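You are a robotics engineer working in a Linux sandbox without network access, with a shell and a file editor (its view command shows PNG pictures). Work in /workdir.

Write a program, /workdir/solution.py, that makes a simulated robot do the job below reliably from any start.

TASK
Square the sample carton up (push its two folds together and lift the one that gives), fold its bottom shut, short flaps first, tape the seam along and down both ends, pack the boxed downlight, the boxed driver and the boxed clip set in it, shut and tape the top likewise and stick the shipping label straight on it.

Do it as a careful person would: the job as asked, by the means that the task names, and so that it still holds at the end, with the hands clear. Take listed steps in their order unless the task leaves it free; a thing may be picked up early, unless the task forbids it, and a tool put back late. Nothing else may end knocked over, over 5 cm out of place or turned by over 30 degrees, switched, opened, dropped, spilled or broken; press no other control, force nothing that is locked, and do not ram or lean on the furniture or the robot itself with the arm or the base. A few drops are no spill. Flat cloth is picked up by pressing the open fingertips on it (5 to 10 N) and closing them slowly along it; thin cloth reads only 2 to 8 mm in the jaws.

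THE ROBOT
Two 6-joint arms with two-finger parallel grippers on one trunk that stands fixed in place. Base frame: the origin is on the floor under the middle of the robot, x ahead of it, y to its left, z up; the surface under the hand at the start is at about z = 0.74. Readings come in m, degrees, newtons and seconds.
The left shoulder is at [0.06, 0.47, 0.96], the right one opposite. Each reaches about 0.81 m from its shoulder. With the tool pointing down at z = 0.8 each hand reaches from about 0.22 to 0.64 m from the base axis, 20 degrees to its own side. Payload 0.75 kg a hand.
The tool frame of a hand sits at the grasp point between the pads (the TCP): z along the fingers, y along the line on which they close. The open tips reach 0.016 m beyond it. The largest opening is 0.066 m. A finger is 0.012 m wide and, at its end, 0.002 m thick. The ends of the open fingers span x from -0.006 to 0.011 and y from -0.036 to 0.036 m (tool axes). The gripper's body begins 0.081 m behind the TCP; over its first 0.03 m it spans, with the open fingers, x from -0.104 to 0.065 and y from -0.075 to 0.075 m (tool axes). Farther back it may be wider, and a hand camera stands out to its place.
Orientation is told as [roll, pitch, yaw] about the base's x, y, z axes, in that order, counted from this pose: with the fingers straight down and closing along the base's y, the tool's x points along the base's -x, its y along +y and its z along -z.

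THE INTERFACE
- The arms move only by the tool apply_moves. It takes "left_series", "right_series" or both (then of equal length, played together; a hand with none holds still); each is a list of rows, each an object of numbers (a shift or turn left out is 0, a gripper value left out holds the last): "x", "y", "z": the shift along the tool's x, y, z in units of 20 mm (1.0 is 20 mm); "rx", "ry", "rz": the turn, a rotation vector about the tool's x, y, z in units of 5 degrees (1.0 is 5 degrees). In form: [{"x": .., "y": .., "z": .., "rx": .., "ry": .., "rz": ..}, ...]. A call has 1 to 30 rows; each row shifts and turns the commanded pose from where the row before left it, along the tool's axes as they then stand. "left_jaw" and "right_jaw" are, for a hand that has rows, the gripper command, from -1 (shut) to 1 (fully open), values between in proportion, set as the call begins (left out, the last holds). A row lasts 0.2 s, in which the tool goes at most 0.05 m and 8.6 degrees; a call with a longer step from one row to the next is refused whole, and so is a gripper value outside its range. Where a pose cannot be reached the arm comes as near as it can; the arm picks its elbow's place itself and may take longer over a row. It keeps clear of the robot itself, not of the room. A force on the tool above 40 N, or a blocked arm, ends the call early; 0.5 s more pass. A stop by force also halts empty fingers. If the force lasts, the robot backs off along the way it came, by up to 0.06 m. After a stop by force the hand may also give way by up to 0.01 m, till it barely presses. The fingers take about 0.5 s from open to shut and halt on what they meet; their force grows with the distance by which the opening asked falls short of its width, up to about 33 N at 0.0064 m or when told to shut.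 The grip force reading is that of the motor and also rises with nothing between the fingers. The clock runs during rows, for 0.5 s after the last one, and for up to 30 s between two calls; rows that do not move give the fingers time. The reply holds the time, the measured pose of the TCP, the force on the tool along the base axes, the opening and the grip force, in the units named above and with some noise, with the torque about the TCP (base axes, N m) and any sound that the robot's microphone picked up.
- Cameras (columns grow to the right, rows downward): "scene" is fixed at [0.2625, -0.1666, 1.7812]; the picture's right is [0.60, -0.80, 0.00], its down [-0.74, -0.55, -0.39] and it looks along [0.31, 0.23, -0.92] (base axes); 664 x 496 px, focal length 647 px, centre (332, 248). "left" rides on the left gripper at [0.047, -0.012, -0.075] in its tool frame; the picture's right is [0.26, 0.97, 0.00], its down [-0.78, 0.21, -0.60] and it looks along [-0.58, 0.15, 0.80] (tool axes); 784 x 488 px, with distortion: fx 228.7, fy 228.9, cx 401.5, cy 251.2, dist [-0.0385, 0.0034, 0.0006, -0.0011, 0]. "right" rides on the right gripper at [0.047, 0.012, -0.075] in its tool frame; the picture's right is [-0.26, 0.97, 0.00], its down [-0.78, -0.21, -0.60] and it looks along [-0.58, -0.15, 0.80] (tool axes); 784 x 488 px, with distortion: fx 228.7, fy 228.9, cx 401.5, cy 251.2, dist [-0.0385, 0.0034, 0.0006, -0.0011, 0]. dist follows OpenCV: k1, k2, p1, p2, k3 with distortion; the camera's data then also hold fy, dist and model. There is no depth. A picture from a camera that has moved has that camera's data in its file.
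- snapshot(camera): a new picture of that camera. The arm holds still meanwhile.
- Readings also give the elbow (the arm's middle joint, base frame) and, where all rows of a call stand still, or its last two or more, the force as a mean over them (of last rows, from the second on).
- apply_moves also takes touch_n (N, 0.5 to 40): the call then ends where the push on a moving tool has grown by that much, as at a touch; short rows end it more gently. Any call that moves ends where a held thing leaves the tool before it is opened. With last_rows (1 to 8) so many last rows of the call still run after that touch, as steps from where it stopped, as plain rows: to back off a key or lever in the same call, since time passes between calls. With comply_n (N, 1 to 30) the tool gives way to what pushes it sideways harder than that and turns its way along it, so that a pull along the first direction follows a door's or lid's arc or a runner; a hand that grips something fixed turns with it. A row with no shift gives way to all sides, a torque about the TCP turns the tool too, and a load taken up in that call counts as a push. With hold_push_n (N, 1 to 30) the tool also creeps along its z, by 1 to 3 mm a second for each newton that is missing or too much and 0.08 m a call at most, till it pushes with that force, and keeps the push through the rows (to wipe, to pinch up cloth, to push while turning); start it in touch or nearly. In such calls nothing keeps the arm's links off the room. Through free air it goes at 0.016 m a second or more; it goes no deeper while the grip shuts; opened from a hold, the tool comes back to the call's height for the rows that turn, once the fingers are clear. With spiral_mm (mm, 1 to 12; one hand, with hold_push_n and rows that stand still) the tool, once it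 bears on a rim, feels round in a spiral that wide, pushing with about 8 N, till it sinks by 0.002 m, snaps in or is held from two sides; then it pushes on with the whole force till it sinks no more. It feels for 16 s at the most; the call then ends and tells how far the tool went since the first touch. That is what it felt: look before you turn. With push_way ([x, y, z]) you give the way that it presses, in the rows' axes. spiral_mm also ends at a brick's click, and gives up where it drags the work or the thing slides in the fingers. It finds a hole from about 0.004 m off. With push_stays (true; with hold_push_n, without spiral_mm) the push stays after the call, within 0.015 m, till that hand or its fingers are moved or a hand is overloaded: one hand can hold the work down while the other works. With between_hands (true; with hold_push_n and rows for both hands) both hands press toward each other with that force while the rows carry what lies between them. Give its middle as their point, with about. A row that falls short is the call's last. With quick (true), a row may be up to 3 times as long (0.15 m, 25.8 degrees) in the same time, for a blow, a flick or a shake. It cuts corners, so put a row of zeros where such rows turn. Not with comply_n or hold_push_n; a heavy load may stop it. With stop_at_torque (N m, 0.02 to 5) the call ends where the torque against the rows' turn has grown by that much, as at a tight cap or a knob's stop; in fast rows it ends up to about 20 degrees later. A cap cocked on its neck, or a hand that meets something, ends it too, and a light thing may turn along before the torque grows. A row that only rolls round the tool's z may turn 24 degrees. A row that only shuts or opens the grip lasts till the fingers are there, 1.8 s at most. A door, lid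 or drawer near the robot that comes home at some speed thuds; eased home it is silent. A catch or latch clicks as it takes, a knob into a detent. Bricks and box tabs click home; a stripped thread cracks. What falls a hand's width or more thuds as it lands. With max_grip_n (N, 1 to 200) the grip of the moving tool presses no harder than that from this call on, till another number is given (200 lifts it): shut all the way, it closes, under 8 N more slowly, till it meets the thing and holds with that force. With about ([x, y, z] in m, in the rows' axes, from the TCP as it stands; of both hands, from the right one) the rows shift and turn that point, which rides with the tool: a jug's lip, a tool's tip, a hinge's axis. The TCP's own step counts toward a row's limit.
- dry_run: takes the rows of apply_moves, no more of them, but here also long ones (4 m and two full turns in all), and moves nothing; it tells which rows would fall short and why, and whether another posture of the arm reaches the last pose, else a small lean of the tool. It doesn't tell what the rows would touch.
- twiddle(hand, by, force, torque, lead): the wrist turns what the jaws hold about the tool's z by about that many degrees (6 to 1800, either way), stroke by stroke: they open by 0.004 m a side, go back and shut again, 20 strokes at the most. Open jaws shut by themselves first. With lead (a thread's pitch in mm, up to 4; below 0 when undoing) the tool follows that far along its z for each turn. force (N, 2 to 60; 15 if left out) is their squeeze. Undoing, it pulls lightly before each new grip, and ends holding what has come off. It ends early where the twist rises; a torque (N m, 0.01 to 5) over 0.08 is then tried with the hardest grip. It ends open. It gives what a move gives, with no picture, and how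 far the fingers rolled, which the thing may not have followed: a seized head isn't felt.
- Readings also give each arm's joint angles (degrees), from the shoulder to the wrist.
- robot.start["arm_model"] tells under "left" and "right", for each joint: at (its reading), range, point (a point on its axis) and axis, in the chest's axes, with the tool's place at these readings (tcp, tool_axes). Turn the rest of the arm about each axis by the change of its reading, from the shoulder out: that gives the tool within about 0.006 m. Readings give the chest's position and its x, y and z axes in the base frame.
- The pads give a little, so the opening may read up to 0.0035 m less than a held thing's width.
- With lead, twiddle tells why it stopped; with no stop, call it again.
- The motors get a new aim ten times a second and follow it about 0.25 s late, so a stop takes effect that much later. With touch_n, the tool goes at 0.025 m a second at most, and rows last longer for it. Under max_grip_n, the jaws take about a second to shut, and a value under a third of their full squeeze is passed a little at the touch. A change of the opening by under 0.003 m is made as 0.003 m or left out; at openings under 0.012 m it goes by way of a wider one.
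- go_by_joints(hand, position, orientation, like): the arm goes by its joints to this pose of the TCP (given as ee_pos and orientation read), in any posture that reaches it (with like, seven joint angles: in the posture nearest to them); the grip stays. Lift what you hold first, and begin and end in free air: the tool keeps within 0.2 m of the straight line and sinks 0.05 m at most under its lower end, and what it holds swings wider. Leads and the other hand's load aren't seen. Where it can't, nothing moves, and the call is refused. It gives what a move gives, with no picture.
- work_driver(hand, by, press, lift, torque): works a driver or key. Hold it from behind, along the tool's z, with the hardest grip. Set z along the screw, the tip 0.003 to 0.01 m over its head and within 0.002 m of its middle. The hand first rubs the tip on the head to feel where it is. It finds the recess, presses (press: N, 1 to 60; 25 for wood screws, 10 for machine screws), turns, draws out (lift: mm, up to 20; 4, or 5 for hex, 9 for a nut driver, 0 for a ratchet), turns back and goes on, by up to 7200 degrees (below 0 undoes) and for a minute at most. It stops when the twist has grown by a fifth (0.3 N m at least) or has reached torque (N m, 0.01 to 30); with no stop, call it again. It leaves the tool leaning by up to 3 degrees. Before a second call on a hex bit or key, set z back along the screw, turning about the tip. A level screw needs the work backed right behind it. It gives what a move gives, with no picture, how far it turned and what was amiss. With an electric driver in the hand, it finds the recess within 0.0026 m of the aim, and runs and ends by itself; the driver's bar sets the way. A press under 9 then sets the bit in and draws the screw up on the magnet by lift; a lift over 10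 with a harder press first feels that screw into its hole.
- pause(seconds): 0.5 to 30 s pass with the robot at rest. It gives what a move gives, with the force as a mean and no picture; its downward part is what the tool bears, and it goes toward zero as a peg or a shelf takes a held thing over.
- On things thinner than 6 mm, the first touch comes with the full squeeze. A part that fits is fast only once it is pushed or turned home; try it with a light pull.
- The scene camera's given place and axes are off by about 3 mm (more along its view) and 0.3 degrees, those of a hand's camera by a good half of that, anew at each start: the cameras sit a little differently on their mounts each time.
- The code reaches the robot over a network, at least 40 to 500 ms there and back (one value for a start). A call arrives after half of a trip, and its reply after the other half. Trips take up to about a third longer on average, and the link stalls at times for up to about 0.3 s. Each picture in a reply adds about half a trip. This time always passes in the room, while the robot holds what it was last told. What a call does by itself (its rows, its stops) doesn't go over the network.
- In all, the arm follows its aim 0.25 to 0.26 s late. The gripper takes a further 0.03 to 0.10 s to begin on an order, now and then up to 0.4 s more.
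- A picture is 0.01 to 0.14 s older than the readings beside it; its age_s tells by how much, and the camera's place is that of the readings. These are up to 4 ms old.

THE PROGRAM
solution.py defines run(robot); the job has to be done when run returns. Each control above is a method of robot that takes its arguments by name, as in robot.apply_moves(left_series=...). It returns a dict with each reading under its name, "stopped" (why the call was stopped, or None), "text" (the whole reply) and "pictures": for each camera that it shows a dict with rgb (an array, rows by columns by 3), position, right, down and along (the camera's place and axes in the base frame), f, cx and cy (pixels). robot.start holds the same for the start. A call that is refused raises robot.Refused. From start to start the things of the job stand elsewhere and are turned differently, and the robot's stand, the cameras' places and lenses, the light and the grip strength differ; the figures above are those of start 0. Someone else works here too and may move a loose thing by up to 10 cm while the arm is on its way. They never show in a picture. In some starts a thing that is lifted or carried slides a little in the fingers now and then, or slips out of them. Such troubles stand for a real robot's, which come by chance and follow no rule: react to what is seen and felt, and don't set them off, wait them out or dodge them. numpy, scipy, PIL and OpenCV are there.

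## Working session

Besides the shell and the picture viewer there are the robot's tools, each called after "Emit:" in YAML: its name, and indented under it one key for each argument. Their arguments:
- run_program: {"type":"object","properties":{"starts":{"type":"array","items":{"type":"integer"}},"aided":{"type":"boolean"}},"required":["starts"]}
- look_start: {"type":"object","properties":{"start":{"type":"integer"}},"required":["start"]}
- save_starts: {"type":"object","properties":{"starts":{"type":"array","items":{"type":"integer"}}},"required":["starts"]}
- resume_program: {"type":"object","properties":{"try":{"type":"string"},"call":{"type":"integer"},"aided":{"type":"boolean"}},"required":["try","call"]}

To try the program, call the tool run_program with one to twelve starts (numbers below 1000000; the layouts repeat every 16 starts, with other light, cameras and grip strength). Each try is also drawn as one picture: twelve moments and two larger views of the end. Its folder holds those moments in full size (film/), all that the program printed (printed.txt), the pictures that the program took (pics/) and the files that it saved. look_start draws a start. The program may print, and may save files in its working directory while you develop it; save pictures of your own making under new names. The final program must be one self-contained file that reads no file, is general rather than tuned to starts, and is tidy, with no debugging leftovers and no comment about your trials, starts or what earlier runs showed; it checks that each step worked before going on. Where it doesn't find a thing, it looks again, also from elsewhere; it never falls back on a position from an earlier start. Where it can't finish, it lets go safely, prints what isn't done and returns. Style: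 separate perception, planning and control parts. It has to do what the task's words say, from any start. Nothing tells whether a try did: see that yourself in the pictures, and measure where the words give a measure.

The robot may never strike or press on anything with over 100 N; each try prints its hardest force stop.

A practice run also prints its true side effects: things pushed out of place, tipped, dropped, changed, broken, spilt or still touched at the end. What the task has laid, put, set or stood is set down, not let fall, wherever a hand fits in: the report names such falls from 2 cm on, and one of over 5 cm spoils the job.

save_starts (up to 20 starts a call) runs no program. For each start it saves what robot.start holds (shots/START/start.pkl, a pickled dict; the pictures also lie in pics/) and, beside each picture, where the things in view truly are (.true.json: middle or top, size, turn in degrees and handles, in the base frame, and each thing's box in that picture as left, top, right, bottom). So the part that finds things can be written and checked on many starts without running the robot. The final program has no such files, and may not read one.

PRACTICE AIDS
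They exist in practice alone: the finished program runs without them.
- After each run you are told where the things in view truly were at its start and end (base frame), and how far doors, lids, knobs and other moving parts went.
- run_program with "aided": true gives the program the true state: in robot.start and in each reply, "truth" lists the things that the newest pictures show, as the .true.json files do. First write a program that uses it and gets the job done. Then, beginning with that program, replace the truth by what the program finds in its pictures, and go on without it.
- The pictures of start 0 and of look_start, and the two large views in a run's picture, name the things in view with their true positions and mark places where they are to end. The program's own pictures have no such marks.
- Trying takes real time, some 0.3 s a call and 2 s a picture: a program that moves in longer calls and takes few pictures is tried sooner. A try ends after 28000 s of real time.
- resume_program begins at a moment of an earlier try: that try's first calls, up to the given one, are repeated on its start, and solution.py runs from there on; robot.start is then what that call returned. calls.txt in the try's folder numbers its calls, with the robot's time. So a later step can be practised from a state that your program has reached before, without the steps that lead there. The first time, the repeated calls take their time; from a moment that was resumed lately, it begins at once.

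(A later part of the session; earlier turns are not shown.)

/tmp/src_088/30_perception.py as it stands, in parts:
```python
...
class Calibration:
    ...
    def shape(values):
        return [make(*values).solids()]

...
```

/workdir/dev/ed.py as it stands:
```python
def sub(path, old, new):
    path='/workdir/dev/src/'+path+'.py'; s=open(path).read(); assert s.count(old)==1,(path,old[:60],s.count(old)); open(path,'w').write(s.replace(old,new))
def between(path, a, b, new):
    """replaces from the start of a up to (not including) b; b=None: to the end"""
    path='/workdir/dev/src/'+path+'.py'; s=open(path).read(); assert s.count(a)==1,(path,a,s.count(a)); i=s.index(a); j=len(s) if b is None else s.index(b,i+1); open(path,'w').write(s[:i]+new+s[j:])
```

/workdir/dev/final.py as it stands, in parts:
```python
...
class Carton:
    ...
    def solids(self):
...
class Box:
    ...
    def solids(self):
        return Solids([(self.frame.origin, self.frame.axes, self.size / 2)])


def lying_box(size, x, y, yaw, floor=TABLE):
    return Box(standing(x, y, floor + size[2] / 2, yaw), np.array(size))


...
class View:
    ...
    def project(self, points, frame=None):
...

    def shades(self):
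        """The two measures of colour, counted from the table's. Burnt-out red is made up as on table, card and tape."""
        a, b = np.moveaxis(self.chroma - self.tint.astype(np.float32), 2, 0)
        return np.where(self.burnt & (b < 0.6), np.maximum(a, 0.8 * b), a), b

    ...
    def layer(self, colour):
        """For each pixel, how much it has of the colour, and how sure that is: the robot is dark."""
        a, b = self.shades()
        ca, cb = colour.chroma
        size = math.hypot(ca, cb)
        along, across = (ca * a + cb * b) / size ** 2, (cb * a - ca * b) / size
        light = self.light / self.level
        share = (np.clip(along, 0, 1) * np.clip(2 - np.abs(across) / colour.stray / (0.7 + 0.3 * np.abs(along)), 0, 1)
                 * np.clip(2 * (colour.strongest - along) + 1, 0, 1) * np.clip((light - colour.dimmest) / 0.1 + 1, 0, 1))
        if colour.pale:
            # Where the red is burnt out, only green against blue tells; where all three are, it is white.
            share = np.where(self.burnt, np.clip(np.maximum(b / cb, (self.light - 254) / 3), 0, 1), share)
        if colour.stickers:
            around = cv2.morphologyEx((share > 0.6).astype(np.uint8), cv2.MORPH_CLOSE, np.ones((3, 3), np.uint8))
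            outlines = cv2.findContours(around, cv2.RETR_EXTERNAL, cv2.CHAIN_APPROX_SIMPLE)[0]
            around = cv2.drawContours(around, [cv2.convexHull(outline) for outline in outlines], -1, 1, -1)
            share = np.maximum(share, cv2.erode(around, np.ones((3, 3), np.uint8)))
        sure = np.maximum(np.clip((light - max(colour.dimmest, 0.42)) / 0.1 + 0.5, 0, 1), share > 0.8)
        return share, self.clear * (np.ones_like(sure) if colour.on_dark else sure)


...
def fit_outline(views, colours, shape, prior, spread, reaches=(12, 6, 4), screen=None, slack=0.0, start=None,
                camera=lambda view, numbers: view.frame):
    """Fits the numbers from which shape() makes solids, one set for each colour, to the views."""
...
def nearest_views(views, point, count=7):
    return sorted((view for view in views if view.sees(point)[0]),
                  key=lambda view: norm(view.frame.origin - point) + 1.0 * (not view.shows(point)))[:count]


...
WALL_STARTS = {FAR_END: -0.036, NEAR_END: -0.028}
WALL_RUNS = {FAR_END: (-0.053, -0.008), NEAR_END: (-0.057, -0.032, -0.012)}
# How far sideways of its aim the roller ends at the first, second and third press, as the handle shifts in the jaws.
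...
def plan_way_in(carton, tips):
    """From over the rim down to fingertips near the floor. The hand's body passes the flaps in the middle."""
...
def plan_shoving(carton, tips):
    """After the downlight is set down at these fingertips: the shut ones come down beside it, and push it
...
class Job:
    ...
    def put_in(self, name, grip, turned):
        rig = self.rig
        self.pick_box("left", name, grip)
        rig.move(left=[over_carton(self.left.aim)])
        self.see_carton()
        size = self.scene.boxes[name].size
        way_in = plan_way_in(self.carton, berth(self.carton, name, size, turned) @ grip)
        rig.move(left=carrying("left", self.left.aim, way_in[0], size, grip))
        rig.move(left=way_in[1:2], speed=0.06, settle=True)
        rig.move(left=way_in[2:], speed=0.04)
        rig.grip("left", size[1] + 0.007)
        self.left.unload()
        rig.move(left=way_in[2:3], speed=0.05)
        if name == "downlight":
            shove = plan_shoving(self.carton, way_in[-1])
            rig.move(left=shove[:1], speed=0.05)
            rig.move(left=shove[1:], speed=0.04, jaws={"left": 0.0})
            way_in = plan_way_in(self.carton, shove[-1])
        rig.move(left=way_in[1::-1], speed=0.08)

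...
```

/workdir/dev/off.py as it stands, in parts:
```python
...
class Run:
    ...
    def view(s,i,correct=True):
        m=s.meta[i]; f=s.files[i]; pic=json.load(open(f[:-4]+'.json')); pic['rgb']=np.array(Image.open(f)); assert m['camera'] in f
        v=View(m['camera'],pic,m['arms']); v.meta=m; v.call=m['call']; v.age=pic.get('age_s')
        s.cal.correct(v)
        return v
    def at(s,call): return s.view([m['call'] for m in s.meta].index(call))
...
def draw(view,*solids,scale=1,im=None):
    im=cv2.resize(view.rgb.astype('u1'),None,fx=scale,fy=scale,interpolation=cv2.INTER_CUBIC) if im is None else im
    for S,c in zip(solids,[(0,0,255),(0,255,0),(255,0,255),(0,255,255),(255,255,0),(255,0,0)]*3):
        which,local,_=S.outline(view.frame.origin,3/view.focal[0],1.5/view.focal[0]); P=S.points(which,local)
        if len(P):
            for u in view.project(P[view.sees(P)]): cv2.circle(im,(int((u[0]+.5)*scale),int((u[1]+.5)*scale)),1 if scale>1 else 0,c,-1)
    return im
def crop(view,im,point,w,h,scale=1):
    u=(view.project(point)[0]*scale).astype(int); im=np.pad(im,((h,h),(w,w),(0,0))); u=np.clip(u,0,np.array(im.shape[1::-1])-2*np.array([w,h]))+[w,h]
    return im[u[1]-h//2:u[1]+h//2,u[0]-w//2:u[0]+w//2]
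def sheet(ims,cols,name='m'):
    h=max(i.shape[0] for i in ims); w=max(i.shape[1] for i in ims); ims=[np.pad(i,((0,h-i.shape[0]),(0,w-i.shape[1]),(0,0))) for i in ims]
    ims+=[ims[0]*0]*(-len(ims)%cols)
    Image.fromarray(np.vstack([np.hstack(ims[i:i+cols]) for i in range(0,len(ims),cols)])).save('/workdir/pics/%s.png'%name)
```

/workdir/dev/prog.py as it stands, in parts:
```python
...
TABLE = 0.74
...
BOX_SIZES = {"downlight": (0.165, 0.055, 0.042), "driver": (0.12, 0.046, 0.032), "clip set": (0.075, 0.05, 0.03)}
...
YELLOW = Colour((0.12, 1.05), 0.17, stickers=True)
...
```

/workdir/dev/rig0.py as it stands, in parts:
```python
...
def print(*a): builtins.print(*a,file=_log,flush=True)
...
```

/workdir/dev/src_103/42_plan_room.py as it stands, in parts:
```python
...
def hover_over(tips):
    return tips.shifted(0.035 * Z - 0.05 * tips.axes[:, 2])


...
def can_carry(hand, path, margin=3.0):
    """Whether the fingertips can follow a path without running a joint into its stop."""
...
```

```bash
cd /workdir; grep -h "Not done" runs/103_*/printed.txt; dev/tl.sh "103_start*" | cut -c1-200 | grep -v "^  F"
```

```text
## 103_start34 
  N435 (-11 -30) .88@19 op27.6 saw 10 -35 (-1 -37) | .49>.95@22 (-2 -57) | .77>.92@23 (-2 -34) | .96@23 (0 -12) 
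  => [45 44 44] 45 [91 86 84] 
  632/1402 TROUBLE Trouble a move was stopped: stopped in row 5 (left hand): the force on the tool passed its limit at 55 N (the readings are from after 
  N902 (-3 -26) .93@20 op28.1 saw -5 -19 (1 -32) | .49>1.07@23 (1 -67) | 1.08@23 (3 -46) | .95@23 (2 -27) 
  => [41 44 53] 49 [72 68 59]
## 103_start36 
  N388 (-7 -27) .86@13 op24.0 saw 13 -31 (12 -28) | .51>.90@17 (7 -51) | .86@17 (9 -30) | .75>.98@18 (8 -12) 
  => [46 50 48] 48 [90 87 84] 
  546/1289 TROUBLE Trouble a move was stopped: stopped in row 4 (left hand): the held thing left the tool; the commanded pose is now the measured one pa 
  N829 (-4 -25) .92@15 op24.8 saw 27 -35 (29 -32) 
  N850 (1 -23) .88@3 op25.2 saw 6 -23 (2 -21) | .48>.90@6 (-5 -48) | 1.07@6 (-1 -32) | .82>1.13@8 (-3 -10) 
  => [37 41 46] 45 [69 65 60]
## 103_start37 
  N372 (-15 -26) .87@19 op28.4 saw 14 -37 (-5 -34) | .41>.87@23 (-5 -47) | .69@23 (-4 -28) | .71@23 (-4 -7) 
  => [39 38 47] 48 [92 87 83] 
  N789 (-7 -22) .86@19 op27.8 saw -4 -27 (-2 -24) | .47>.98@22 (-1 -47) | .90@22 (1 -30) | .75>.68@23 (-1 -2) 
  => [43 41 47] 47 [79 72 60]
## 103_start40 
  126/235 TROUBLE Trouble a move was stopped: stopped in row 22 (right hand): the arm was blocked; the commanded pose is now the measured one square_up: 
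  N373 (-5 -28) .92@20 op27.8 saw -5 -37 (1 -39) | .56>1.03@23 (-2 -53) | .85@23 (-3 -31) | .88@23 (-3 -11) 
  => [45 46 45] 47 [90 88 77] 
  N764 (-4 -24) .91@22 op28.1 saw 15 -31 (14 -27) 
  N784 (4 -25) .93@3 op27.8 saw 8 -27 (3 -23) | .66>1.11@5 (0 -45) | 1.15@5 (5 -28) | 1.12@5 (1 2) 
  => [41 42 51] 51 [73 65 57]
## 103_start46 
  N392 (-10 -29) .87@10 op24.3 saw 7 -28 (6 -30) | .54>.90@13 (8 -53) | .86@13 (11 -38) | .66>1.02@15 (12 -17) 
  => [44 48 46] 41 [87 82 76] 
  597/1144 TROUBLE Trouble the clip set is not to be seen pack:3009 put_in:3031 pick_box:2552 see_box:2409 search:2384 
  N857 (-5 -27) .85@15 op25.6 saw 2 -29 (-3 -27) | .56>.92@18 (0 -52) | .98@18 (4 -34) | .80>1.03@19 (5 -11) 
  => [41 41 48] 45 [68 64 52]
## 103_start48 
  N358 (-9 -19) .90@14 op24.8 saw 12 -25 (11 -23) | .50>.89@17 (8 -48) | .94@17 (7 -28) | .26>.03@21 (8 12) OFF 
  => [46 47 44] 51 [89 82 78] 
  467/1042 TROUBLE Trouble a move was stopped: stopped in row 4 (left hand): the held thing left the tool; the commanded pose is now the measured one pa 
  509/1107 TROUBLE OutOfReach the left arm's joints cannot follow at [0.4 0. 1.]: [49. 54. 17. 18. 109. -127.] pack:3009 put_in:3048 move:2168 course:20 
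  557/1179 TROUBLE Trouble a move was stopped: stopped in row 4 (left hand): the held thing left the tool; the commanded pose is now the measured one pa 
  N839 (-7 -26) .92@13 op24.8 saw -1 -35 (1 -32) | .51>.88@16 (11 -48) | .95@16 (11 -32) | .38>.05@19 (11 13) OFF 
  876/1822 TROUBLE Trouble a move was stopped: stopped in row 5 (right hand): the held thing left the tool; the commanded pose is now the measured one r 
  => [47 45 47] 51 [62 56 55]
## 103_start50 
  N405 (-7 -25) .87@9 op23.7 saw 6 -34 (7 -32) | .49>.95@12 (7 -51) | .81>.94@13 (11 -32) | .90@13 (11 -13) 
  => [45 45 45] 43 [98 93 88] 
  596/1183 TROUBLE Trouble the clip set is not in the hand pack:3009 put_in:3031 pick_box:2564 
  N863 (-13 -23) .87@10 op24.1 saw -3 -33 (-7 -29) | .56>.92@13 (-7 -48) | .82>1.06@14 (-3 -30) | .94@14 (1 -10) 
  => [42 42 51] 47 [77 73 65]
## 103_start51 
  87/153 TROUBLE Trouble the driver is not in the hand make_room:2491 <genexpr>:2491 set_aside:2510 transfer:2544 pick_box:2564 
  N412 (-4 -27) .85@17 op26.6 saw 16 -35 (20 -35) 
  N431 (4 -31) .91@3 op27.1 saw 4 -25 (3 -28) | .67>1.23@5 (1 -54) | 1.14@5 (3 -36) | 1.15@5 (3 -16) 
  => [43 47 47] 46 [96 92 85] 
  N841 (-6 -23) .87@16 op26.6 saw 8 -36 (5 -33) | .40>.98@19 (5 -49) | .96@19 (6 -29) | .94@19 (7 -10) 
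  => [40 43 50] 45 [75 70 62]
## 103_start52 
  85/159 TROUBLE Trouble the downlight is not in the hand make_room:2491 <genexpr>:2491 set_aside:2510 transfer:2544 pick_box:2564 
  N407 (-13 -26) .89@17 op26.5 saw 15 -34 (10 -32) | .45>1.00@21 (8 -53) | .76>1.06@22 (7 -29) | .94@22 (9 -10) 
  => [42 45 42] 48 [90 87 82] 
  N814 (-6 -27) .87@17 op25.4 saw 16 -33 (16 -30) 
  N832 (-2 -28) .89@5 op26.9 saw 6 -27 (-4 -23) | .57>1.06@8 (-6 -46) | .92@8 (-3 -29) | .79>.20@9 (-5 4) OFF 
  => [36 38 47] 51 [68 63 55]
## 103_start53 
  N363 (0 -26) .91@13 op24.9 saw 10 -32 (16 -33) | .40>.93@17 (17 -51) | .73>1.01@18 (16 -32) | .78>1.16@20 (15 -10) 
  => [34 36 48] 48 [91 86 80] 
  N775 (-5 -28) .88@15 op24.9 saw 2 -28 (-2 -25) | .45>.98@18 (-3 -51) | .87@18 (1 -35) | .72>.99@20 (2 -11) 
  => [39 40 44] 48 [75 68 57]
## 103_start54 
  N400 (-12 -29) .96@19 op28.1 saw 5 -40 (-1 -39) | .47>1.14@22 (-4 -51) | .78>1.03@23 (-3 -26) | .82@23 (-3 -9) 
  => [43 46 46] 50 [93 89 82] 
  N798 (-5 -26) .87@18 op27.8 saw 5 -39 (4 -37) | .60>1.00@21 (3 -51) | .92@21 (5 -30) | .87@21 (3 -12) 
  => [41 44 49] 51 [65 61 61]
## 103_start55 
  77/127 TROUBLE Trouble the downlight has been moved make_room:2491 <genexpr>:2491 set_aside:2510 transfer:2544 pick_box:2554 
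  127/197 TROUBLE Trouble a move was stopped: stopped in row 4 (left hand): the held thing left the tool; the commanded pose is now the measured one mak 
  N451 (-7 -30) .88@5 op22.6 saw 12 -40 (11 -41) | .46>.89@8 (12 -53) | .72>.89@10 (12 -32) | .63>.98@12 (16 -15) 
  => [48 45 45] 46 [90 85 81] 
  N840 (-2 -24) .90@8 op22.3 saw 21 -32 (32 -30) 
  N856 (8 -20) .89@3 op22.3 saw 3 -22 (5 -19) | .62>.95@5 (2 -48) | .93@5 (5 -33) | .77>.95@7 (4 -15) 
  => [45 46 49] 44 [76 70 56]
```

```bash
cd /workdir; c(){ awk -F/ -v a=$2 -v b=$3 '$1>=a && $1<=b' runs/103_start$1/log.txt | sed 's/  */ /g' | cut -c1-260; echo; }; c 34 590 660; c 40 105 150; grep -n "label\|shipping" runs/103_start55/log.txt | sed 's/  */ /g' | cut -c1-220 | tail -12
```

```text
593/1339 at driver l [298 319 749] miss [-2 1 1 0 0 0] F [2 0 0] op 45 q [ 29 18 133 10 33 49] |
594/1341 has driver l [305 319 833] miss [ 1 -2 0 0 0 0] F [ 0 -1 -4] op 45 q [ 28 5 129 7 50 52] |
598/1345 C seen 187/191 doubt 0.3 [185] [] est [363 20 794] yaw 179.2 th 88 up [-1 1 0 3] | true [360 19 792] yaw 179.2 top [ 0 0 100] bb=90 fb=90 lb=90 rb=90 th=88
606/1365 T in boxed driver [322 39 776] yaw 0.0 tilt 9
606/1365 l [322 42 769] miss [ 5 1 10 -1 -1 1] F [0 3 5] op 45 q [59 50 64 0 76 59] |
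613/1375 T inside 1.03 boxed downlight [360 -36 768] yaw 176.0 tilt 0 boxed driver [322 41 763] yaw -1.0 tilt 0 boxed clip set [258 213 755] yaw 180.0 tilt 0
616/1383 === MARK before packing the clip set
622/1383 T est [260. 213. 755.] 0 boxed clip set [258 213 755] yaw 180.0 tilt 0
627/1391 T est [258. 214. 755.] -0 boxed clip set [258 213 755] yaw 180.0 tilt 0
632/1402 STOPPED stopped in row 5 (left hand): the force on the tool passed its limit at 55 N (the readings are from after the stop); the commanded pose is now the measured one
632/1402 TEXT apply_moves stops so far: 1, the hardest at 55 N
632/1402 TROUBLE Trouble a move was stopped: stopped in row 5 (left hand): the force on the tool passed its limit at 55 N (the readings are from after the stop); the commanded pose is now the measured one pack:3009 put_in:3031 pick_box:2557 move:2171 play:2188
632/1402 l [268 212 771] miss [0 0 0 0 0 0] F [0 1 5] op 66 q [ 42 26 114 17 56 30] |
633/1404 TEXT apply_moves stops so far: 1, the hardest at 55 N
634/1406 TEXT apply_moves stops so far: 1, the hardest at 55 N
635/1410 TEXT apply_moves stops so far: 1, the hardest at 55 N
636/1411 TEXT go_by_joints stops so far: 1, the hardest at 55 N
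637/1413 TEXT pause stops so far: 1, the hardest at 55 N
640/1413 C seen 231/242 doubt 0.3 [225] [] est [363 18 794] yaw 179.6 th 88 up [0 1 0 2] | true [361 17 792] yaw 179.5 top [ 0 0 100] bb=90 fb=90 lb=90 rb=90 th=88
646/1413 T est [249. 156. 755.] 2 boxed clip set [246 155 755] yaw -179.0 tilt 0
647/1425 TEXT apply_moves stops so far: 1, the hardest at 55 N
648/1426 TEXT pause stops so far: 1, the hardest at 55 N
651/1426 T est [247. 156. 755.] 1 boxed clip set [246 155 755] yaw -179.0 tilt 0
652/1430 TEXT apply_moves stops so far: 1, the hardest at 55 N
653/1432 TEXT apply_moves stops so far: 1, the hardest at 55 N
654/1434 TEXT apply_moves stops so far: 1, the hardest at 55 N
655/1436 TEXT apply_moves stops so far: 1, the hardest at 55 N
656/1438 TEXT apply_moves stops so far: 1, the hardest at 55 N
657/1439 TEXT apply_moves stops so far: 1, the hardest at 55 N
658/1441 TEXT apply_moves stops so far: 1, the hardest at 55 N
659/1443 TEXT apply_moves stops so far: 1, the hardest at 55 N
659/1443 at clip set l [246 156 756] miss [-1 1 -1 0 0 0] F [-1 1 3] op 54 q [ 53 20 131 44 17 13] |
660/1444 TEXT apply_moves stops so far: 1, the hardest at 55 N
660/1444 has clip set l [246 174 838] miss [-1 2 0 0 0 0] F [ 0 -1 -4] op 54 q [ 51 4 132 24 31 32] |

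107/190 slid {'left': np.float64(0.002844624275222696), 'right': np.float64(-0.0018478136772602793)} l [336 78 749] miss [-4 -7 0 0 0 0] F [ 2 -6 7] op 0 q [54 39 92 3 45 50] | r [ 393 -210 754] miss [ 8 -10 0 0 0 -1] F [ 6 -2 8] op 0 q [ 38 33 103 1 45 41] |
116/204 C flat est [389 -97 746] yaw 92.0 th 2 up [0 0 0 0] | true [391 -98 746] yaw 91.8 top [100 3 0] th=2
117/206 === MARK before squaring the carton up
126/235 STOPPED stopped in row 22 (right hand): the arm was blocked; the commanded pose is now the measured one
126/235 TEXT apply_moves stops so far: 1
126/235 TROUBLE Trouble a move was stopped: stopped in row 22 (right hand): the arm was blocked; the commanded pose is now the measured one square_up:2600 lift_fold:2619 move:2171 play:2188 check:2204
126/235 l [387 120 743] miss [0 0 0 0 0 0] F [0 1 3] op 0 q [ 34 38 111 81 32 -37] | r [ 422 -263 891] miss [0 0 0 0 0 0] F [2 2 0] op 0 q [31 17 97 -1 66 37] |
127/236 TEXT apply_moves stops so far: 1
128/238 TEXT apply_moves stops so far: 1
129/241 TEXT apply_moves stops so far: 1
130/242 TEXT go_by_joints stops so far: 1
131/244 TEXT apply_moves stops so far: 1
132/246 TEXT apply_moves stops so far: 1
133/250 TEXT apply_moves stops so far: 1
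134/251 TEXT go_by_joints stops so far: 1
135/252 TEXT pause stops so far: 1
138/252 C seen 266/266 doubt 0.2 [266, 266, 266] [(0, 0), (0, 0)] est [407 -98 749] yaw 95.4 th 3 up [0 0 0 0] | true [410 -99 746] yaw 95.8 top [99 10 0] th=2
139/258 TEXT apply_moves stops so far: 1
140/262 TEXT apply_moves stops so far: 1
141/264 TEXT apply_moves stops so far: 1
142/266 TEXT apply_moves stops so far: 1
143/268 TEXT apply_moves stops so far: 1
144/269 TEXT apply_moves stops so far: 1
145/271 TEXT apply_moves stops so far: 1
146/278 TEXT apply_moves stops so far: 1
147/284 TEXT apply_moves stops so far: 1
148/286 TEXT apply_moves stops so far: 1
149/287 TEXT pause stops so far: 1
150/287 C arc est [407 -98 749] yaw 95.4 th 3 up [0 0 0 0] | true [404 -24 829] yaw 95.7 top [100 10 0] th=84
150/287 l [388 108 743] miss [ 0 -2 2 0 0 0] F [1 2 8] op 0 q [ 35 39 112 90 31 -42] | r [ 412 -161 907] miss [-1 6 6 1 0 0] F [-4 -6 4] op 0 q [41 25 81 2 73 37] |

285:919/1871 === MARK before laying the label on
286:919/1871 label grip LabelGrip(pitch=16, skew=0) 1.9840905489571565
287:925/1878 T est [ 670. -387. 815.] -8.7 shipping label [ 670 -392 815] yaw -99.0 tilt 0
288:932/1891 T at label shipping label [ 670 -392 815] yaw -99.0 tilt 0
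291:943/1911 held label [ 3.7 2.8 4.4 15.3 8.3] 29 43
292:943/1911 T held, goal [367. -74. 848.] -30.2 shipping label [380 -80 895] yaw -121.0 tilt 35
293:957/1942 T out shipping label [365 -75 850] yaw -125.0 tilt 10
295:961/1951 === MARK before pressing the label on
297:982/1998 T est [361. -75. 848.] -34.8 shipping label [365 -75 845] yaw -125.0 tilt 0
```

```bash
cd /workdir; python3 - <<'E'
import re,glob
for d in sorted(glob.glob('runs/099_*')+glob.glob('runs/10[23]_*')):
    t=re.sub(' +',' ',open(d+'/log.txt').read())
    h=re.findall(r'held label \[(.*?)\] (\d+) (\d+)',t); g=re.findall(r'held, goal \[(.*?)\] (\S+) shipping label \[(.*?)\] yaw (\S+)',t)
    e=re.findall(r'T est \[.*?\] (\S+) shipping label \[(.*?)\] yaw (\S+)',t); c=re.findall(r'true \[.*?\] yaw (\S+)',t); gr=re.findall(r'LabelGrip\((.*?)\)',t)
    if g: print(d[5:],gr[-1],h[-1],'before %.0f'%((float(g[-1][3])+90-float(g[-1][1])+90)%180-90),'end %.1f'%((float(e[-1][2])+90-float(c[-1])+90)%180-90))
E
cat dev/src/49_plan_label.py
```

```text
099_start1 pitch=16, skew=0 ('-2.2 1.7 0.4 13.6 6.2', '48', '84') before 1 end -0.2
099_start14 pitch=16, skew=30 ('-0. 0.1 -1.7 14.3 7.1', '24', '35') before -1 end 2.6
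099_start15 pitch=22, skew=15 ('-0.9 -3.1 0.3 14.2 6.5', '43', '53') before -0 end -0.5
099_start21 pitch=40, skew=15 (' 3.4 0.1 1.2 13.4 8.2', '76', '129') before -0 end -1.6
099_start34 pitch=16, skew=0 (' 2. -1.4 0.6 14. 7.3', '44', '54') before 1 end -0.2
099_start35 pitch=16, skew=0 (' 0.3 -0.2 0.3 14.5 6.5', '33', '43') before -0 end -0.1
099_start38 pitch=16, skew=0 ('-0.7 -0.8 0.4 12.3 7.6', '38', '45') before 0 end -0.5
099_start4 pitch=16, skew=15 ('-2.3 -0.3 -0.1 13.7 8.9', '34', '44') before -0 end -1.0
099_start43 pitch=16, skew=0 ('-1.5 1. -0. 12.3 6.7', '45', '52') before -0 end 0.8
099_start44 pitch=16, skew=0 ('-2. 0.5 -0.1 13.5 7. ', '34', '45') before -0 end -0.3
099_start7 pitch=16, skew=0 (' 4.7 -0.6 -0.2 13.3 7.9', '47', '57') before -0 end -0.2
102_start11 pitch=16, skew=0 ('-1.3 0.2 1. 13.9 6.6', '42', '51') before 0 end -0.6
102_start32 pitch=16, skew=15 ('-3.1 0.3 0.1 14.6 6.3', '38', '49') before -0 end -0.1
102_start34 pitch=16, skew=0 ('-0.4 -2.9 0.3 14.1 6.5', '44', '54') before -0 end 0.1
102_start35 pitch=16, skew=0 (' 0.7 -3. 0.3 14.1 7.2', '34', '44') before -1 end -0.4
102_start36 pitch=16, skew=15 (' 0.3 -8.1 -0.8 13.7 6.1', '43', '53') before -0 end 0.4
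102_start37 pitch=40, skew=15 (' 1.6 -3.7 -0.9 13.8 6.7', '36', '44') before -1 end 0.2
102_start39 pitch=16, skew=0 (' 1.5 -0.5 -0.6 12.8 8. ', '35', '45') before -0 end 0.8
102_start41 pitch=16, skew=0 ('-0.6 1.8 0.8 13.8 7.3', '30', '40') before -0 end -0.8
102_start45 pitch=16, skew=15 ('-2.2 1.3 -0.4 14.2 6.7', '32', '43') before -0 end 0.9
102_start47 pitch=22, skew=15 (' 0.2 -1.6 -0.2 13.5 8. ', '35', '45') before -0 end -1.6
103_start34 pitch=16, skew=0 (' 0.1 -0.6 0.7 14.3 6.6', '44', '54') before 0 end -1.5
103_start36 pitch=16, skew=15 (' 0.7 -3.6 -0.1 13.3 7.2', '44', '54') before 0 end -0.4
103_start37 pitch=40, skew=15 (' 1.3 0.8 0.6 14.1 6.6', '37', '45') before -0 end -0.4
103_start40 pitch=16, skew=15 (' 0.4 0.5 -0.3 13.5 8.2', '35', '45') before -0 end 0.9
103_start46 pitch=16, skew=30 ('-0.9 0.4 -0. 12.8 8.2', '33', '43') before -0 end 0.0
103_start48 pitch=16, skew=15 ('-0.7 0.7 0. 13.4 6.7', '37', '48') before -0 end -0.1
103_start50 pitch=16, skew=0 (' 0.3 -0.6 0.6 14.6 7.1', '36', '46') before 0 end 0.3
103_start51 pitch=16, skew=0 (' 0.2 -0.9 0.4 13.7 7.1', '36', '46') before 0 end 0.3
103_start52 pitch=16, skew=15 ('-1.9 -2.1 -0.4 12.6 8.4', '44', '54') before -1 end -0.7
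103_start53 pitch=34, skew=15 ('-0.9 0.9 0.5 14.1 6.5', '40', '47') before 0 end -0.8
103_start54 pitch=16, skew=0 (' 1.1 0.1 0.6 12.5 7.8', '37', '46') before 0 end -0.8
103_start55 pitch=16, skew=0 (' 3.7 2.8 4.4 15.3 8.3', '29', '43') before -1 end -4.2


# ======================================================================================
# Planning: the label. It is held by the third that overhangs its feeder, which bends up along a hinge.
# ======================================================================================

LABEL_PLACE = Frame([0.001, 0.042, LID], turn(Z, 180))
LAYING_PITCH, LABEL_DROOPS = 20.0, (15.0, 8.0)
LABEL_OPENING = 0.03


def hinge(label, pitch, up=0.0, ahead=0.0):
    """The frame of a label's overhanging third about its hinge, bent up by the pitch."""
    return label @ Frame([ahead - THIRD / 2, 0, up], turn(Y, pitch))


@dataclass
class LabelGrip:
    """The right fingertips round the label's end. The hand may come in from the side, by the skew."""
    pitch: float
    skew: float

    @property
    def tips(self):
        """The fingertips in the hinge's frame."""
        return Frame([0.001 * sin(self.skew) - 0.025, 0, 0], turn(Z, self.skew) @ axes_along(X, Y))

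    def taking(self, label):
        """Down behind the label's end, forward with the lower finger under it, and up till it lies on that finger."""
        there = hinge(label, self.pitch) @ self.tips
        under = there.shifted(-Z * max(0.0, 0.025 * sin(self.pitch) - LABEL_OPENING / 2 * cos(self.pitch) + 0.009))
        behind = under.shifted(-0.032 * unit(there.axes[:, 2] * [1, 1, 0]))
        above = Frame(behind.origin + 0.15 * Z, (hinge(label, LAYING_PITCH) @ self.tips).axes)
        return [above, behind.shifted(0.04 * Z), behind, under, there]

    def peeling(self, label):
        return [hinge(label, pitch, up, ahead) @ self.tips
                for pitch, up, ahead in ((self.pitch, 0.02, -0.015), (self.pitch, 0.05, -0.025), (LAYING_PITCH, 0.14, -0.03))]

    def laying(self, place):
        """The hinge comes down so that the label's far edge stays where it first touches."""
        slopes = LAYING_PITCH + np.cumsum(LABEL_DROOPS)
        drop, short = THIRD * sum(map(sin, slopes)), THIRD * (2 - sum(map(cos, slopes)))
        return [hinge(place, LAYING_PITCH, up, short * min(up / drop, 1) ** 2) for up in (0.1, 0.062, 0.04, 0.025, 0.012, 0.004)]

    def leaving(self, tips):
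        back, across = tips.axes[:, 2], unit(cross(Z, tips.axes[:, 2]))
        return [tips.shifted(up * Z - far * back - aside * across).turned(turn(across, pitch))
                for far, up, aside, pitch in ((0.012, 0, 0, 5), (0.024, 0.005, 0, 11), (0.025, 0.08, 0.12, 10))]


def plan_label_grip(arm, scene, carton):
    """The plainest grip on the label with which the right hand has room both to take and to lay it."""
    skin = hand_solids(LABEL_OPENING).skin(0.015)
    skin = FINGERTIP.local(skin[skin[:, 2] < -0.07])
    obstacles = scene.obstacles() + Solids([block([0.1, -0.7, 0], [0.9, 0.7, TABLE])]) + carton.solids()

    def merit(grip):
        take, lay = grip.taking(scene.label), [frame @ grip.tips for frame in grip.laying(carton.frame @ LABEL_PLACE)]
        room = min(obstacles.distance(tips.at(skin)).min() for tips in take[2:] + lay[-1:])
        path = take + grip.peeling(scene.label) + lay + grip.leaving(lay[-1])
        return min(room / 0.012, arm.best_spare(path) / 6 if room > 0 else 0.0)

    grips = sorted(itertools.product((16, 22, 28, 34, 40), (0, 15, -15, 30, 45)), key=lambda grip: grip[0] + 0.3 * abs(grip[1]))
    grip = first_good((LabelGrip(*grip) for grip in grips), merit, 1.0)
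    DEV.log("   label grip", grip, merit(grip))  #dev
    return grip


def dabbing(label, x, y=0.0, force=0.0, up=0.0):
    """The shut left fingertips on the laid label, leaning away from the right hand."""
    return label @ Frame([x, y, 0.002 + up], leaning(125, 34, 35), -force * Z)
```

```bash
cd /workdir; c(){ awk -F/ -v a=$2 -v b=$3 '$1>=a && $1<=b' runs/103_start$1/log.txt | grep -v TEXT | sed 's/  */ /g' | cut -c1-230; echo; }; c 46 570 625; c 48 455 580; c 50 585 615; c 51 75 105; c 52 75 100
```

```text
575/1107 T est [584. 311. 755.] 65 boxed clip set [585 306 755] yaw -115.0 tilt 0
580/1116 ELSEWHERE clip set right 167/171 doubt 0.5 [165] []
597/1144 TROUBLE Trouble the clip set is not to be seen pack:3009 put_in:3031 pick_box:2552 see_box:2409 search:2384
597/1144 l [578 295 829] miss [ 1 -2 0 0 0 0] F [-3 1 0] op 66 q [ 26 46 63 -19 71 -84] |
605/1160 C seen 231/251 doubt 0.3 [221] [] est [361 27 794] yaw 179.4 th 88 up [1 1 1 2] | true [363 23 792] yaw 179.2 top [ 0 0 100] bb=90 fb=90 lb=90 rb=90 th=88
611/1160 T est [584. 311. 755.] 63 boxed clip set [585 306 755] yaw -115.0 tilt 0
616/1169 ELSEWHERE clip set right 231/251 doubt 0.3 [221] []

455/1021 T est [661. 422. 761.] 133 boxed downlight [659 420 761] yaw 134.0 tilt 0
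460/1029 T est [661. 422. 761.] 134 boxed downlight [659 420 761] yaw 134.0 tilt 0
463/1035 SETTLE left 0.012 [2.7 0.1 7. ] [ 9.3 0.6 -2.2]
466/1040 at downlight l [678 404 759] miss [ 1 -2 1 0 0 0] F [5 0 0] op 54 q [ 1 57 55 20 54 -53] |
467/1042 STOPPED stopped in row 4 (left hand): the held thing left the tool; the commanded pose is now the measured one
467/1042 TROUBLE Trouble a move was stopped: stopped in row 4 (left hand): the held thing left the tool; the commanded pose is now the measured one pack:3009 put_in:3031 pick_box:2561 move:2171 play:2188
467/1042 l [661 418 838] miss [0 0 0 0 0 0] F [ 3 0 -1] op 0 q [ -1 47 59 19 60 -53] |
475/1051 C seen 165/181 doubt 0.5 [157] [] est [383 28 794] yaw 0.1 th 88 up [1 1 0 1] | true [379 28 792] yaw 179.8 top [ 0 0 100] bb=90 fb=90 lb=90 rb=90 th=88
481/1051 T est [657. 422. 761.] 133 boxed downlight [655 419 761] yaw 133.0 tilt 0
486/1060 T est [656. 421. 761.] 133 boxed downlight [655 419 761] yaw 133.0 tilt 0
492/1072 at downlight l [653 419 753] miss [-4 0 -5 0 1 0] F [ 9 -1 -1] op 54 q [ 1 56 56 13 59 -50] |
493/1073 has downlight l [644 427 832] miss [-6 -1 -9 0 1 0] F [ 2 -1 -5] op 54 q [ 0 48 57 12 68 -49] |
497/1077 C seen 129/137 doubt 0.6 [125] [] est [383 28 794] yaw 0.2 th 88 up [1 1 0 1] | true [379 28 792] yaw 179.9 top [ 0 0 100] bb=90 fb=90 lb=90 rb=90 th=88
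505/1097 T in boxed downlight [380 -5 783] yaw 0.0 tilt 21
505/1097 l [382 -6 775] miss [1 3 2 0 0 0] F [ 0 -1 -1] op 54 q [ 47 53 61 28 63 -146] |
509/1107 TROUBLE OutOfReach the left arm's joints cannot follow at [0.4 0. 1. ]: [ 49. 54. 17. 18. 109. -127.] pack:3009 put_in:3048 move:2168 course:2050 trace:1207
509/1107 l [384 14 765] miss [3 1 4 0 0 0] F [-4 5 0] op 0 q [ 48 55 56 20 71 -138] |
518/1122 C seen 179/190 doubt 0.4 [173] [] est [373 94 794] yaw 16.5 th 88 up [ 2 1 4 -1] | true [370 93 792] yaw 15.9 top [ 0 0 100] bb=90 fb=90 lb=90 rb=90 th=88
522/1126 === MARK before packing the driver
541/1156 C seen 166/193 doubt 0.4 [152, 156, -88] [(0, 0)] est [379 29 794] yaw 180.0 th 88 up [ 0 1 5 -1] | true [375 28 792] yaw 179.9 top [ 0 0 100] bb=90 fb=90 lb=90 rb=90 th=88
544/1156 T est [399. 340. 756.] -0 boxed driver [396 339 756] yaw 180.0 tilt 0
549/1164 T est [398. 340. 756.] -0 boxed driver [396 339 756] yaw 180.0 tilt 0
556/1177 at driver l [397 340 747] miss [ 0 0 -1 0 0 0] F [4 0 8] op 45 q [ 19 29 112 5 46 18] |
557/1179 STOPPED stopped in row 4 (left hand): the held thing left the tool; the commanded pose is now the measured one
557/1179 TROUBLE Trouble a move was stopped: stopped in row 4 (left hand): the held thing left the tool; the commanded pose is now the measured one pack:3009 put_in:3031 pick_box:2561 move:2171 play:2188
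557/1179 l [405 340 832] miss [0 0 0 0 0 0] F [ 0 0 -3] op 0 q [ 19 19 108 4 60 18] |
565/1188 C seen 164/189 doubt 0.5 [151] [] est [379 29 794] yaw 0.1 th 88 up [ 1 1 6 -1] | true [375 28 792] yaw 179.8 top [ 0 0 100] bb=90 fb=90 lb=90 rb=90 th=88
571/1188 T est [403. 342. 756.] 1 boxed driver [400 341 756] yaw -180.0 tilt 0
576/1198 T est [402. 342. 756.] 0 boxed driver [400 341 756] yaw -180.0 tilt 0

586/1166 T est [260. 217. 755.] -0 boxed clip set [259 214 755] yaw 180.0 tilt 0
595/1182 at clip set l [257 216 747] miss [0 0 0 0 0 0] F [ 2 -1 -2] op 0 q [ 43 30 115 17 52 30] |
596/1183 has clip set l [276 216 828] miss [ 1 -1 -1 0 0 0] F [-1 -1 -4] op 0 q [ 42 20 110 14 67 34] |
596/1183 TROUBLE Trouble the clip set is not in the hand pack:3009 put_in:3031 pick_box:2564
596/1183 l [276 216 828] miss [ 1 -1 -1 0 0 0] F [-1 -1 -4] op 0 q [ 42 20 110 14 67 34] |
604/1193 C seen 187/206 doubt 0.3 [177] [] est [364 24 794] yaw 179.0 th 88 up [8 1 0 3] | true [362 21 792] yaw 178.8 top [ 0 0 100] bb=90 fb=90 lb=90 rb=90 th=88
610/1193 T est [231. 148. 755.] -5 boxed clip set [228 145 755] yaw 176.0 tilt 0

77/137 T est [406. 172. 756.] 120 boxed driver [406 170 756] yaw 120.0 tilt 0
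86/152 at driver l [406 175 746] miss [ 0 3 -2 0 0 0] F [ 3 -2 -2] op 0 q [ 40 38 94 2 48 163] |
87/153 has driver l [408 175 831] miss [ 2 3 -2 0 0 0] F [ 0 -1 -3] op 0 q [ 40 28 91 2 59 163] |
87/153 TROUBLE Trouble the driver is not in the hand make_room:2491 <genexpr>:2491 set_aside:2510 transfer:2544 pick_box:2564
87/153 l [408 175 831] miss [ 2 3 -2 0 0 0] F [ 0 -1 -3] op 0 q [ 40 28 91 2 59 163] |
95/165 C seen 258/258 doubt 0.3 [258] [] est [ 377 -101 747] yaw 90.2 th 2 up [0 0 0 0] | true [ 375 -104 747] yaw 90.0 top [100 0 0] th=2
98/165 T est [511. 312. 761.] 162 boxed downlight [511 307 761] yaw -18.0 tilt 0
98/165 T est [484. 223. 756.] 120 boxed driver [483 218 756] yaw 120.0 tilt 0
98/165 T est [256. 276. 755.] 97 boxed clip set [256 273 755] yaw -83.0 tilt 0
101/165 C flat est [ 377 -101 746] yaw 90.2 th 2 up [0 0 0 0] | true [ 375 -104 747] yaw 90.0 top [100 0 0] th=2

77/142 T est [501. 249. 761.] 111 boxed downlight [493 248 761] yaw -69.0 tilt 0
84/157 at downlight l [498 250 755] miss [-3 1 -3 0 1 0] F [-3 2 2] op 0 q [ 26 43 82 2 59 136] |
85/159 has downlight l [501 250 839] miss [ 0 1 -4 0 0 0] F [ 0 0 -3] op 0 q [ 26 35 78 2 70 136] |
85/159 TROUBLE Trouble the downlight is not in the hand make_room:2491 <genexpr>:2491 set_aside:2510 transfer:2544 pick_box:2564
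85/159 l [501 250 839] miss [ 0 1 -4 0 0 0] F [ 0 0 -3] op 0 q [ 26 35 78 2 70 136] |
93/172 C seen 304/304 doubt 0.2 [304] [] est [ 391 -108 747] yaw 83.5 th 2 up [0 0 0 0] | true [ 385 -111 746] yaw 83.8 top [ 99 -11 0] th=2
96/172 T est [579. 287. 761.] 108 boxed downlight [571 286 761] yaw -72.0 tilt 0
96/172 T est [597. 53. 756.] 93 boxed driver [589 53 756] yaw 93.0 tilt 0
96/172 T est [283. 232. 755.] 178 boxed clip set [275 230 755] yaw 177.0 tilt 0
99/172 C flat est [ 391 -108 746] yaw 83.5 th 2 up [0 0 0 0] | true [ 385 -111 746] yaw 83.8 top [ 99 -11 0] th=2
```

```bash
cd /workdir; cat dev/src/48_plan_packing.py; cat > /tmp/t.py <<'E'
from off import *
class D:
    def log(s,*a): pass
prog.DEV=D()
r=Run('103_start46'); I=[i for i,m in enumerate(r.meta) if 575<m['call']<=580]; V=[r.view(i) for i in I]; print([(v.call,v.camera) for v in V],r.cal.tints)
P=np.array([0.585,0.306,-115]); size=BOX_SIZES['clip set']; shape=lambda v:[lying_box(size,*v).solids()]; H=TABLE+0.8*size[2]
vs=nearest_views(V,np.r_[P[:2],H])
f=fit_outline(vs,[YELLOW],shape,P,[0.012,0.012,6],(12,8,6),None,0.004); print(f.numbers*[1e3,1e3,1],f.matched,f.expected,f.doubt*1000)
ims=[crop(v,draw(v,*shape(f.numbers),scale=1),np.r_[P[:2],H],400,400,1) for v in vs[:2]]
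ims+=[crop(v,(np.dstack([v.layer(YELLOW)[0],v.layer(YELLOW)[1]*.5,v.layer(YELLOW)[0]])*255).astype('u1'),np.r_[P[:2],H],400,400,1) for v in vs[:2]]; sheet(ims,4)
v=vs[0]; np.set_printoptions(precision=2)
for x in (-.03,0,.03):
  for y in (-.02,.02):
    u=v.project(lying_box(size,*f.numbers).frame.at([x,y,size[2]/2]))[0].astype(int); print(v.rgb[u[1],u[0]],v.chroma[u[1],u[0]]-v.tint)
E
./py /tmp/t.py
```

```text
# ======================================================================================
# Planning: packing. The hand is nearly as wide as the carton, so it leans to keep its body in the middle.
# ======================================================================================

BERTHS = {"downlight": (0.0, -0.036, -20), "driver": (-0.045, 0.02, 9), "clip set": (0.063, 0.022, 10)}


def carton_floor(carton):
    return standing(*carton.frame.origin[:2], TABLE + 2 * BOARD, wrap(carton.frame.yaw, 180))


def berth(carton, name, size, turned):
    """The frame of a box as it is set down on the carton's floor, tilted with the hand."""
    x, y, tilt = BERTHS[name]
    _, width, height = size
    return carton_floor(carton) @ Frame([x, y, (width * abs(sin(tilt)) + height * cos(tilt)) / 2],
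                                        turn(X, tilt) @ turn(Z, turned))


def over_carton(tips):
    return tips.shifted(Z * (TABLE + 0.235 - tips.origin[2]))


def plan_way_in(carton, tips):
    """From over the rim down to fingertips near the floor. The hand's body passes the flaps in the middle."""
    floor = carton_floor(carton)
    aside = floor.axes[:, 1] * floor.local(tips.at([0, 0, -0.105]))[1]
    high = over_carton(tips.shifted(-aside))
    return [high.turned(turn(floor.axes[:, 0], -10 * (tips.axes[:, 2] @ floor.axes[:, 1] > 0))),
            tips.shifted(0.125 * Z - aside), tips.shifted(0.055 * Z), tips]


def plan_packing(box, name, carton, obstacles, margin=3.0):
    """The grip on a box, and its turn in the carton, that leave the left hand the most room in there."""
    floor, skin = carton_floor(carton), hand_solids(box.size[1] + 0.008).skin(0.015)

    def room(choice):
        body = floor.local((berth(carton, name, box.size, choice[1]) @ choice[0] @ FINGERTIP.inverse()).at(skin))
        return min(LENGTH / 2 - np.abs(body[body[:, 2] < 0.195, 0]).max(), 0.016)

    choices = [(box_grip(box.size, back, pitch, along=along), turned)
               for along in (0, 0.12, -0.12) for pitch in (0, 7, -7, 14, -14, 21, -21, 28, -28)
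               for back in (False, True) for turned in (0, 180)]
    for grip, turned in sorted(choices, key=lambda choice: -round(room(choice), 3)):
        start, way_in = box.frame @ grip, plan_way_in(carton, berth(carton, name, box.size, turned) @ grip)
        if room((grip, turned)) > 0.009 and can_work_at("left", start, obstacles):
            way = carrying("left", over_carton(hover_over(start)), way_in[0], box.size, grip)
            if can_carry("left", [hover_over(start)] + way + way_in, margin):
                return grip, turned
    return None


def is_handy(scene, name, box):
    """Whether the left hand will be able to pack a box from where it lies."""
    carton = upright_carton(*choose_packing_place(scene), 180, closed_below=True)
    return plan_packing(box, name, carton, scene.obstacles(but=name) + carton.solids(), 7.0) is not None


def plan_shoving(carton, tips):
    """After the downlight is set down at these fingertips: the shut ones come down beside it, and push it
    to the wall, which makes room for the other boxes."""
    floor = carton_floor(carton)
    tips = floor.inverse() @ tips
    return [floor @ Frame([tips.origin[0], y, z], turn(X, tilt - BERTHS["downlight"][2]) @ tips.axes)
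            for y, z, tilt in ((-0.02, 0.07, -12), (0.014, 0.06, 5), (0.014, 0.012, 5), (-0.026, 0.012, -16),
                               (-0.015, 0.014, -10))]
[(578, 'scene'), (579, 'left'), (580, 'right')] {'left': array([0.3, 0.3]), 'scene': array([0.1, 0.2]), 'right': array([0. , 0.1])}
[ 591.   306.  -116.3] 11 59 [   0.6    0.6 1910.7]
[223 151  40] [0.07 0.9 ]
[238 177 130] [0.01 0.04]
[255 191  62] [0.01 0.85]
[213 159 119] [0.01 0.02]
[255 230 204] [-0.18 -0.15]
[254 195 148] [-0.02  0.01]
```

View /workdir/pics/m.png

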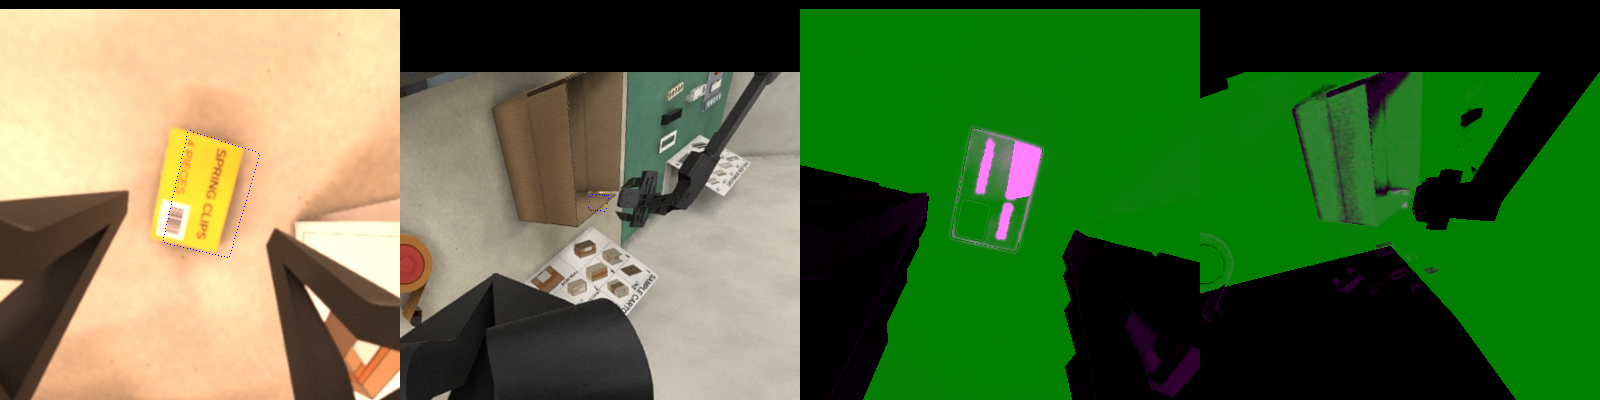

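```bash
cd /workdir; cat > /tmp/e.py <<'E'
from ed import *
between('30_perception','    def shades(self):','        size = math.hypot(ca, cb)','''    def shades(self, ratio):
        """The two measures of colour, counted from the table's. Burnt-out red is made up to this ratio of the two."""
        a, b = np.moveaxis(self.chroma - self.tint.astype(np.float32), 2, 0)
        return np.where(self.burnt, np.maximum(a, ratio * b), a), b

    def bare_table(self):
        a, b = self.shades(0.8)
        return (np.abs(a) < 0.045) & (np.abs(b) < 0.055) & (self.light > 75)

    def layer(self, colour):
        """For each pixel, how much it has of the colour, and how sure that is: the robot is dark."""
        ca, cb = colour.chroma
        a, b = self.shades(ca / cb if abs(cb) > 0.05 else 0.0)
''')
between('30_perception','        if colour.pale:','        if colour.stickers:','''        if colour.pale:
            share = np.where(self.burnt, np.clip(b / cb, 0, 1), share)
        share[self.light > 256] = colour.pale
''')
sub('48_plan_packing','''                               (-0.015, 0.014, -10))]''','''                               (-0.015, 0.014, -10), (-0.018, 0.07, -12))]''')
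sub('48_plan_packing','''            if can_carry("left", [hover_over(start)] + way + way_in, margin):''','''            shove = plan_shoving(carton, way_in[-1]) if name == "downlight" else []
            if can_carry("left", [hover_over(start)] + way + way_in + shove, margin):''')
sub('60_job','''            way_in = plan_way_in(self.carton, shove[-1])
''','')
sub('47_plan_tape','(-0.057, -0.032, -0.012)','(-0.057, -0.033, -0.014)')
E
./py /tmp/e.py; python3 dev/build.py; ./py /tmp/t.py | sed -n 2p; grep -n "def can_carry" -A14 dev/src/42_plan_room.py; grep -n "def peek\|def saw\|def things" -A8 dev/harness.py | head -50; grep -n "asks" dev/harness.py
```

```text
[ 581.6  310.5 -115.2] 52 59 [  0.2   0.3 552.5]
187:def can_carry(hand, path, margin=3.0):
188-    """Whether the fingertips can follow a path without running a joint into its stop."""
189-    path = [tips @ FINGERTIP.inverse() for tips in path]
190-    try:
191-        trace(hand, joint_solutions(hand, path[0])[0], densify([path], 0.05, 12)[0], margin)
192-    except OutOfReach:
193-        return False
194-    return True
32:    def saw(s,rig,view):
33-        s.views.append(dict(call=s.calls,camera=view.camera,truth=s.last.get('truth'),ang=dict(s.ang),cp=s.cp,arms={h:(a.joints,a.opening) for h,a in rig.arms.items()}))
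34-        view.call=s.calls
35-        if view.camera in HANDS: a=rig.arms[view.camera]; s.moves.append((a.hand,a.led,a.joints,a.heading,a.planned,norm(a.push)+norm(a.twist)+a.weight,-s.calls,np.r_[a.force,a.torque]))
36-    def moved(s,rig,arms,settle):
37-        for a in arms:
38-            if a.load and abs(a.opening-getattr(a,'was',a.opening))>0.005: s.log('   OPENING',a.hand,a.load,'%.1f -> %.1f'%(a.was*1000,a.opening*1000))
39-            a.was=a.opening if a.load else 0; a.load or a.__dict__.pop('was')
40-        for a in arms: s.moves.append((a.hand,a.led,a.joints,a.heading,a.planned,norm(a.push)+norm(a.twist)+a.weight,s.calls,np.r_[a.force,a.torque]))
--
50:    def peek(s,job,tag,*keys,cam='scene',hands=True):
51-        """an extra picture, only to log the truth"""
52-        job.rig.look(cam); s.carton(job,tag) if not keys else s.things(tag,*keys)
53-        if hands: s.hands(job)
54-    def hands(s,job,tag=''):
55-        s.log('   ',tag,*['%s %s miss %s F %s op %.0f q %s |'%(h[0],(a.pose.origin*1000).round().astype(int),(a.aim.offset_to(a.pose)*[1e3,1e3,1e3,1,1,1]).round().astype(int),a.force.round().astype(int),a.opening*1000,a.joints.round().astype(int)) for h,a in job.rig.arms.items() if norm(a.planned-PARKED)>5])
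56-    def springs(s,a):
57-        P=Posture(a.hand,a.joints); t=-P.jacobian(P.tcp.origin).T@np.r_[a.force,a.torque]; d=a.led-a.joints-a.springs(a.joints,ZERO,ZERO)
58-        s.log('   K',a.hand[0],'F',a.force,'tau',t,'dq',d,'K',(t/np.radians(d)).round())
--
65:    def things(s,tag,*keys):
66-        s.log('T',tag,*['%s %s yaw %s tilt %s'%(n,(np.array(t.get('centre',t.get('top')))*1000).round().astype(int),t.get('yaw'),t.get('tilt')) for n,t in s.known.items() if any(k in n for k in keys)])
67-    def guessed(s,job,guesses): s.asks.append((s.calls,list(guesses),job.scene.obstacles()))
68-    def here(s,job,name): s.mark(job,s.index,name)
69-    def trouble(s,job):
70-        e=sys.exc_info()[1]; s.log('TROUBLE',type(e).__name__,str(e)[:200],' '.join('%s:%d'%(f.name,f.lineno) for f in traceback.extract_tb(e.__traceback__)[1:6])); s.hands(job)
71-    def key(s,r): return np.r_[r['time_s'],r['left_ee_pos'],r['right_ee_pos']]
72-    def mark(s,job,index,name):
73-        job.rig.call('pause',seconds=0.5); robot=job.rig.robot; job.rig.robot=None
25:    def __init__(s): s.calls=0; s.time=0; s.ang={}; s.known={}; s.cp=None; s.views=[]; s.moves=[]; s.asks=[]; s.gauge=np.zeros(3)
67:    def guessed(s,job,guesses): s.asks.append((s.calls,list(guesses),job.scene.obstacles()))
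74:        pickle.dump((job,index,{k:v for k,v in s.__dict__.items() if k not in('last','views','moves','asks')}),open('/workdir/dev/state/%s.pkl'%'_'.join('%.4f'%v for v in s.key(s.last)),'wb'))
97:    pickle.dump(dict(job=job,views=dev.views,moves=dev.moves,asks=dev.asks),open('dev.pkl','wb'))
```

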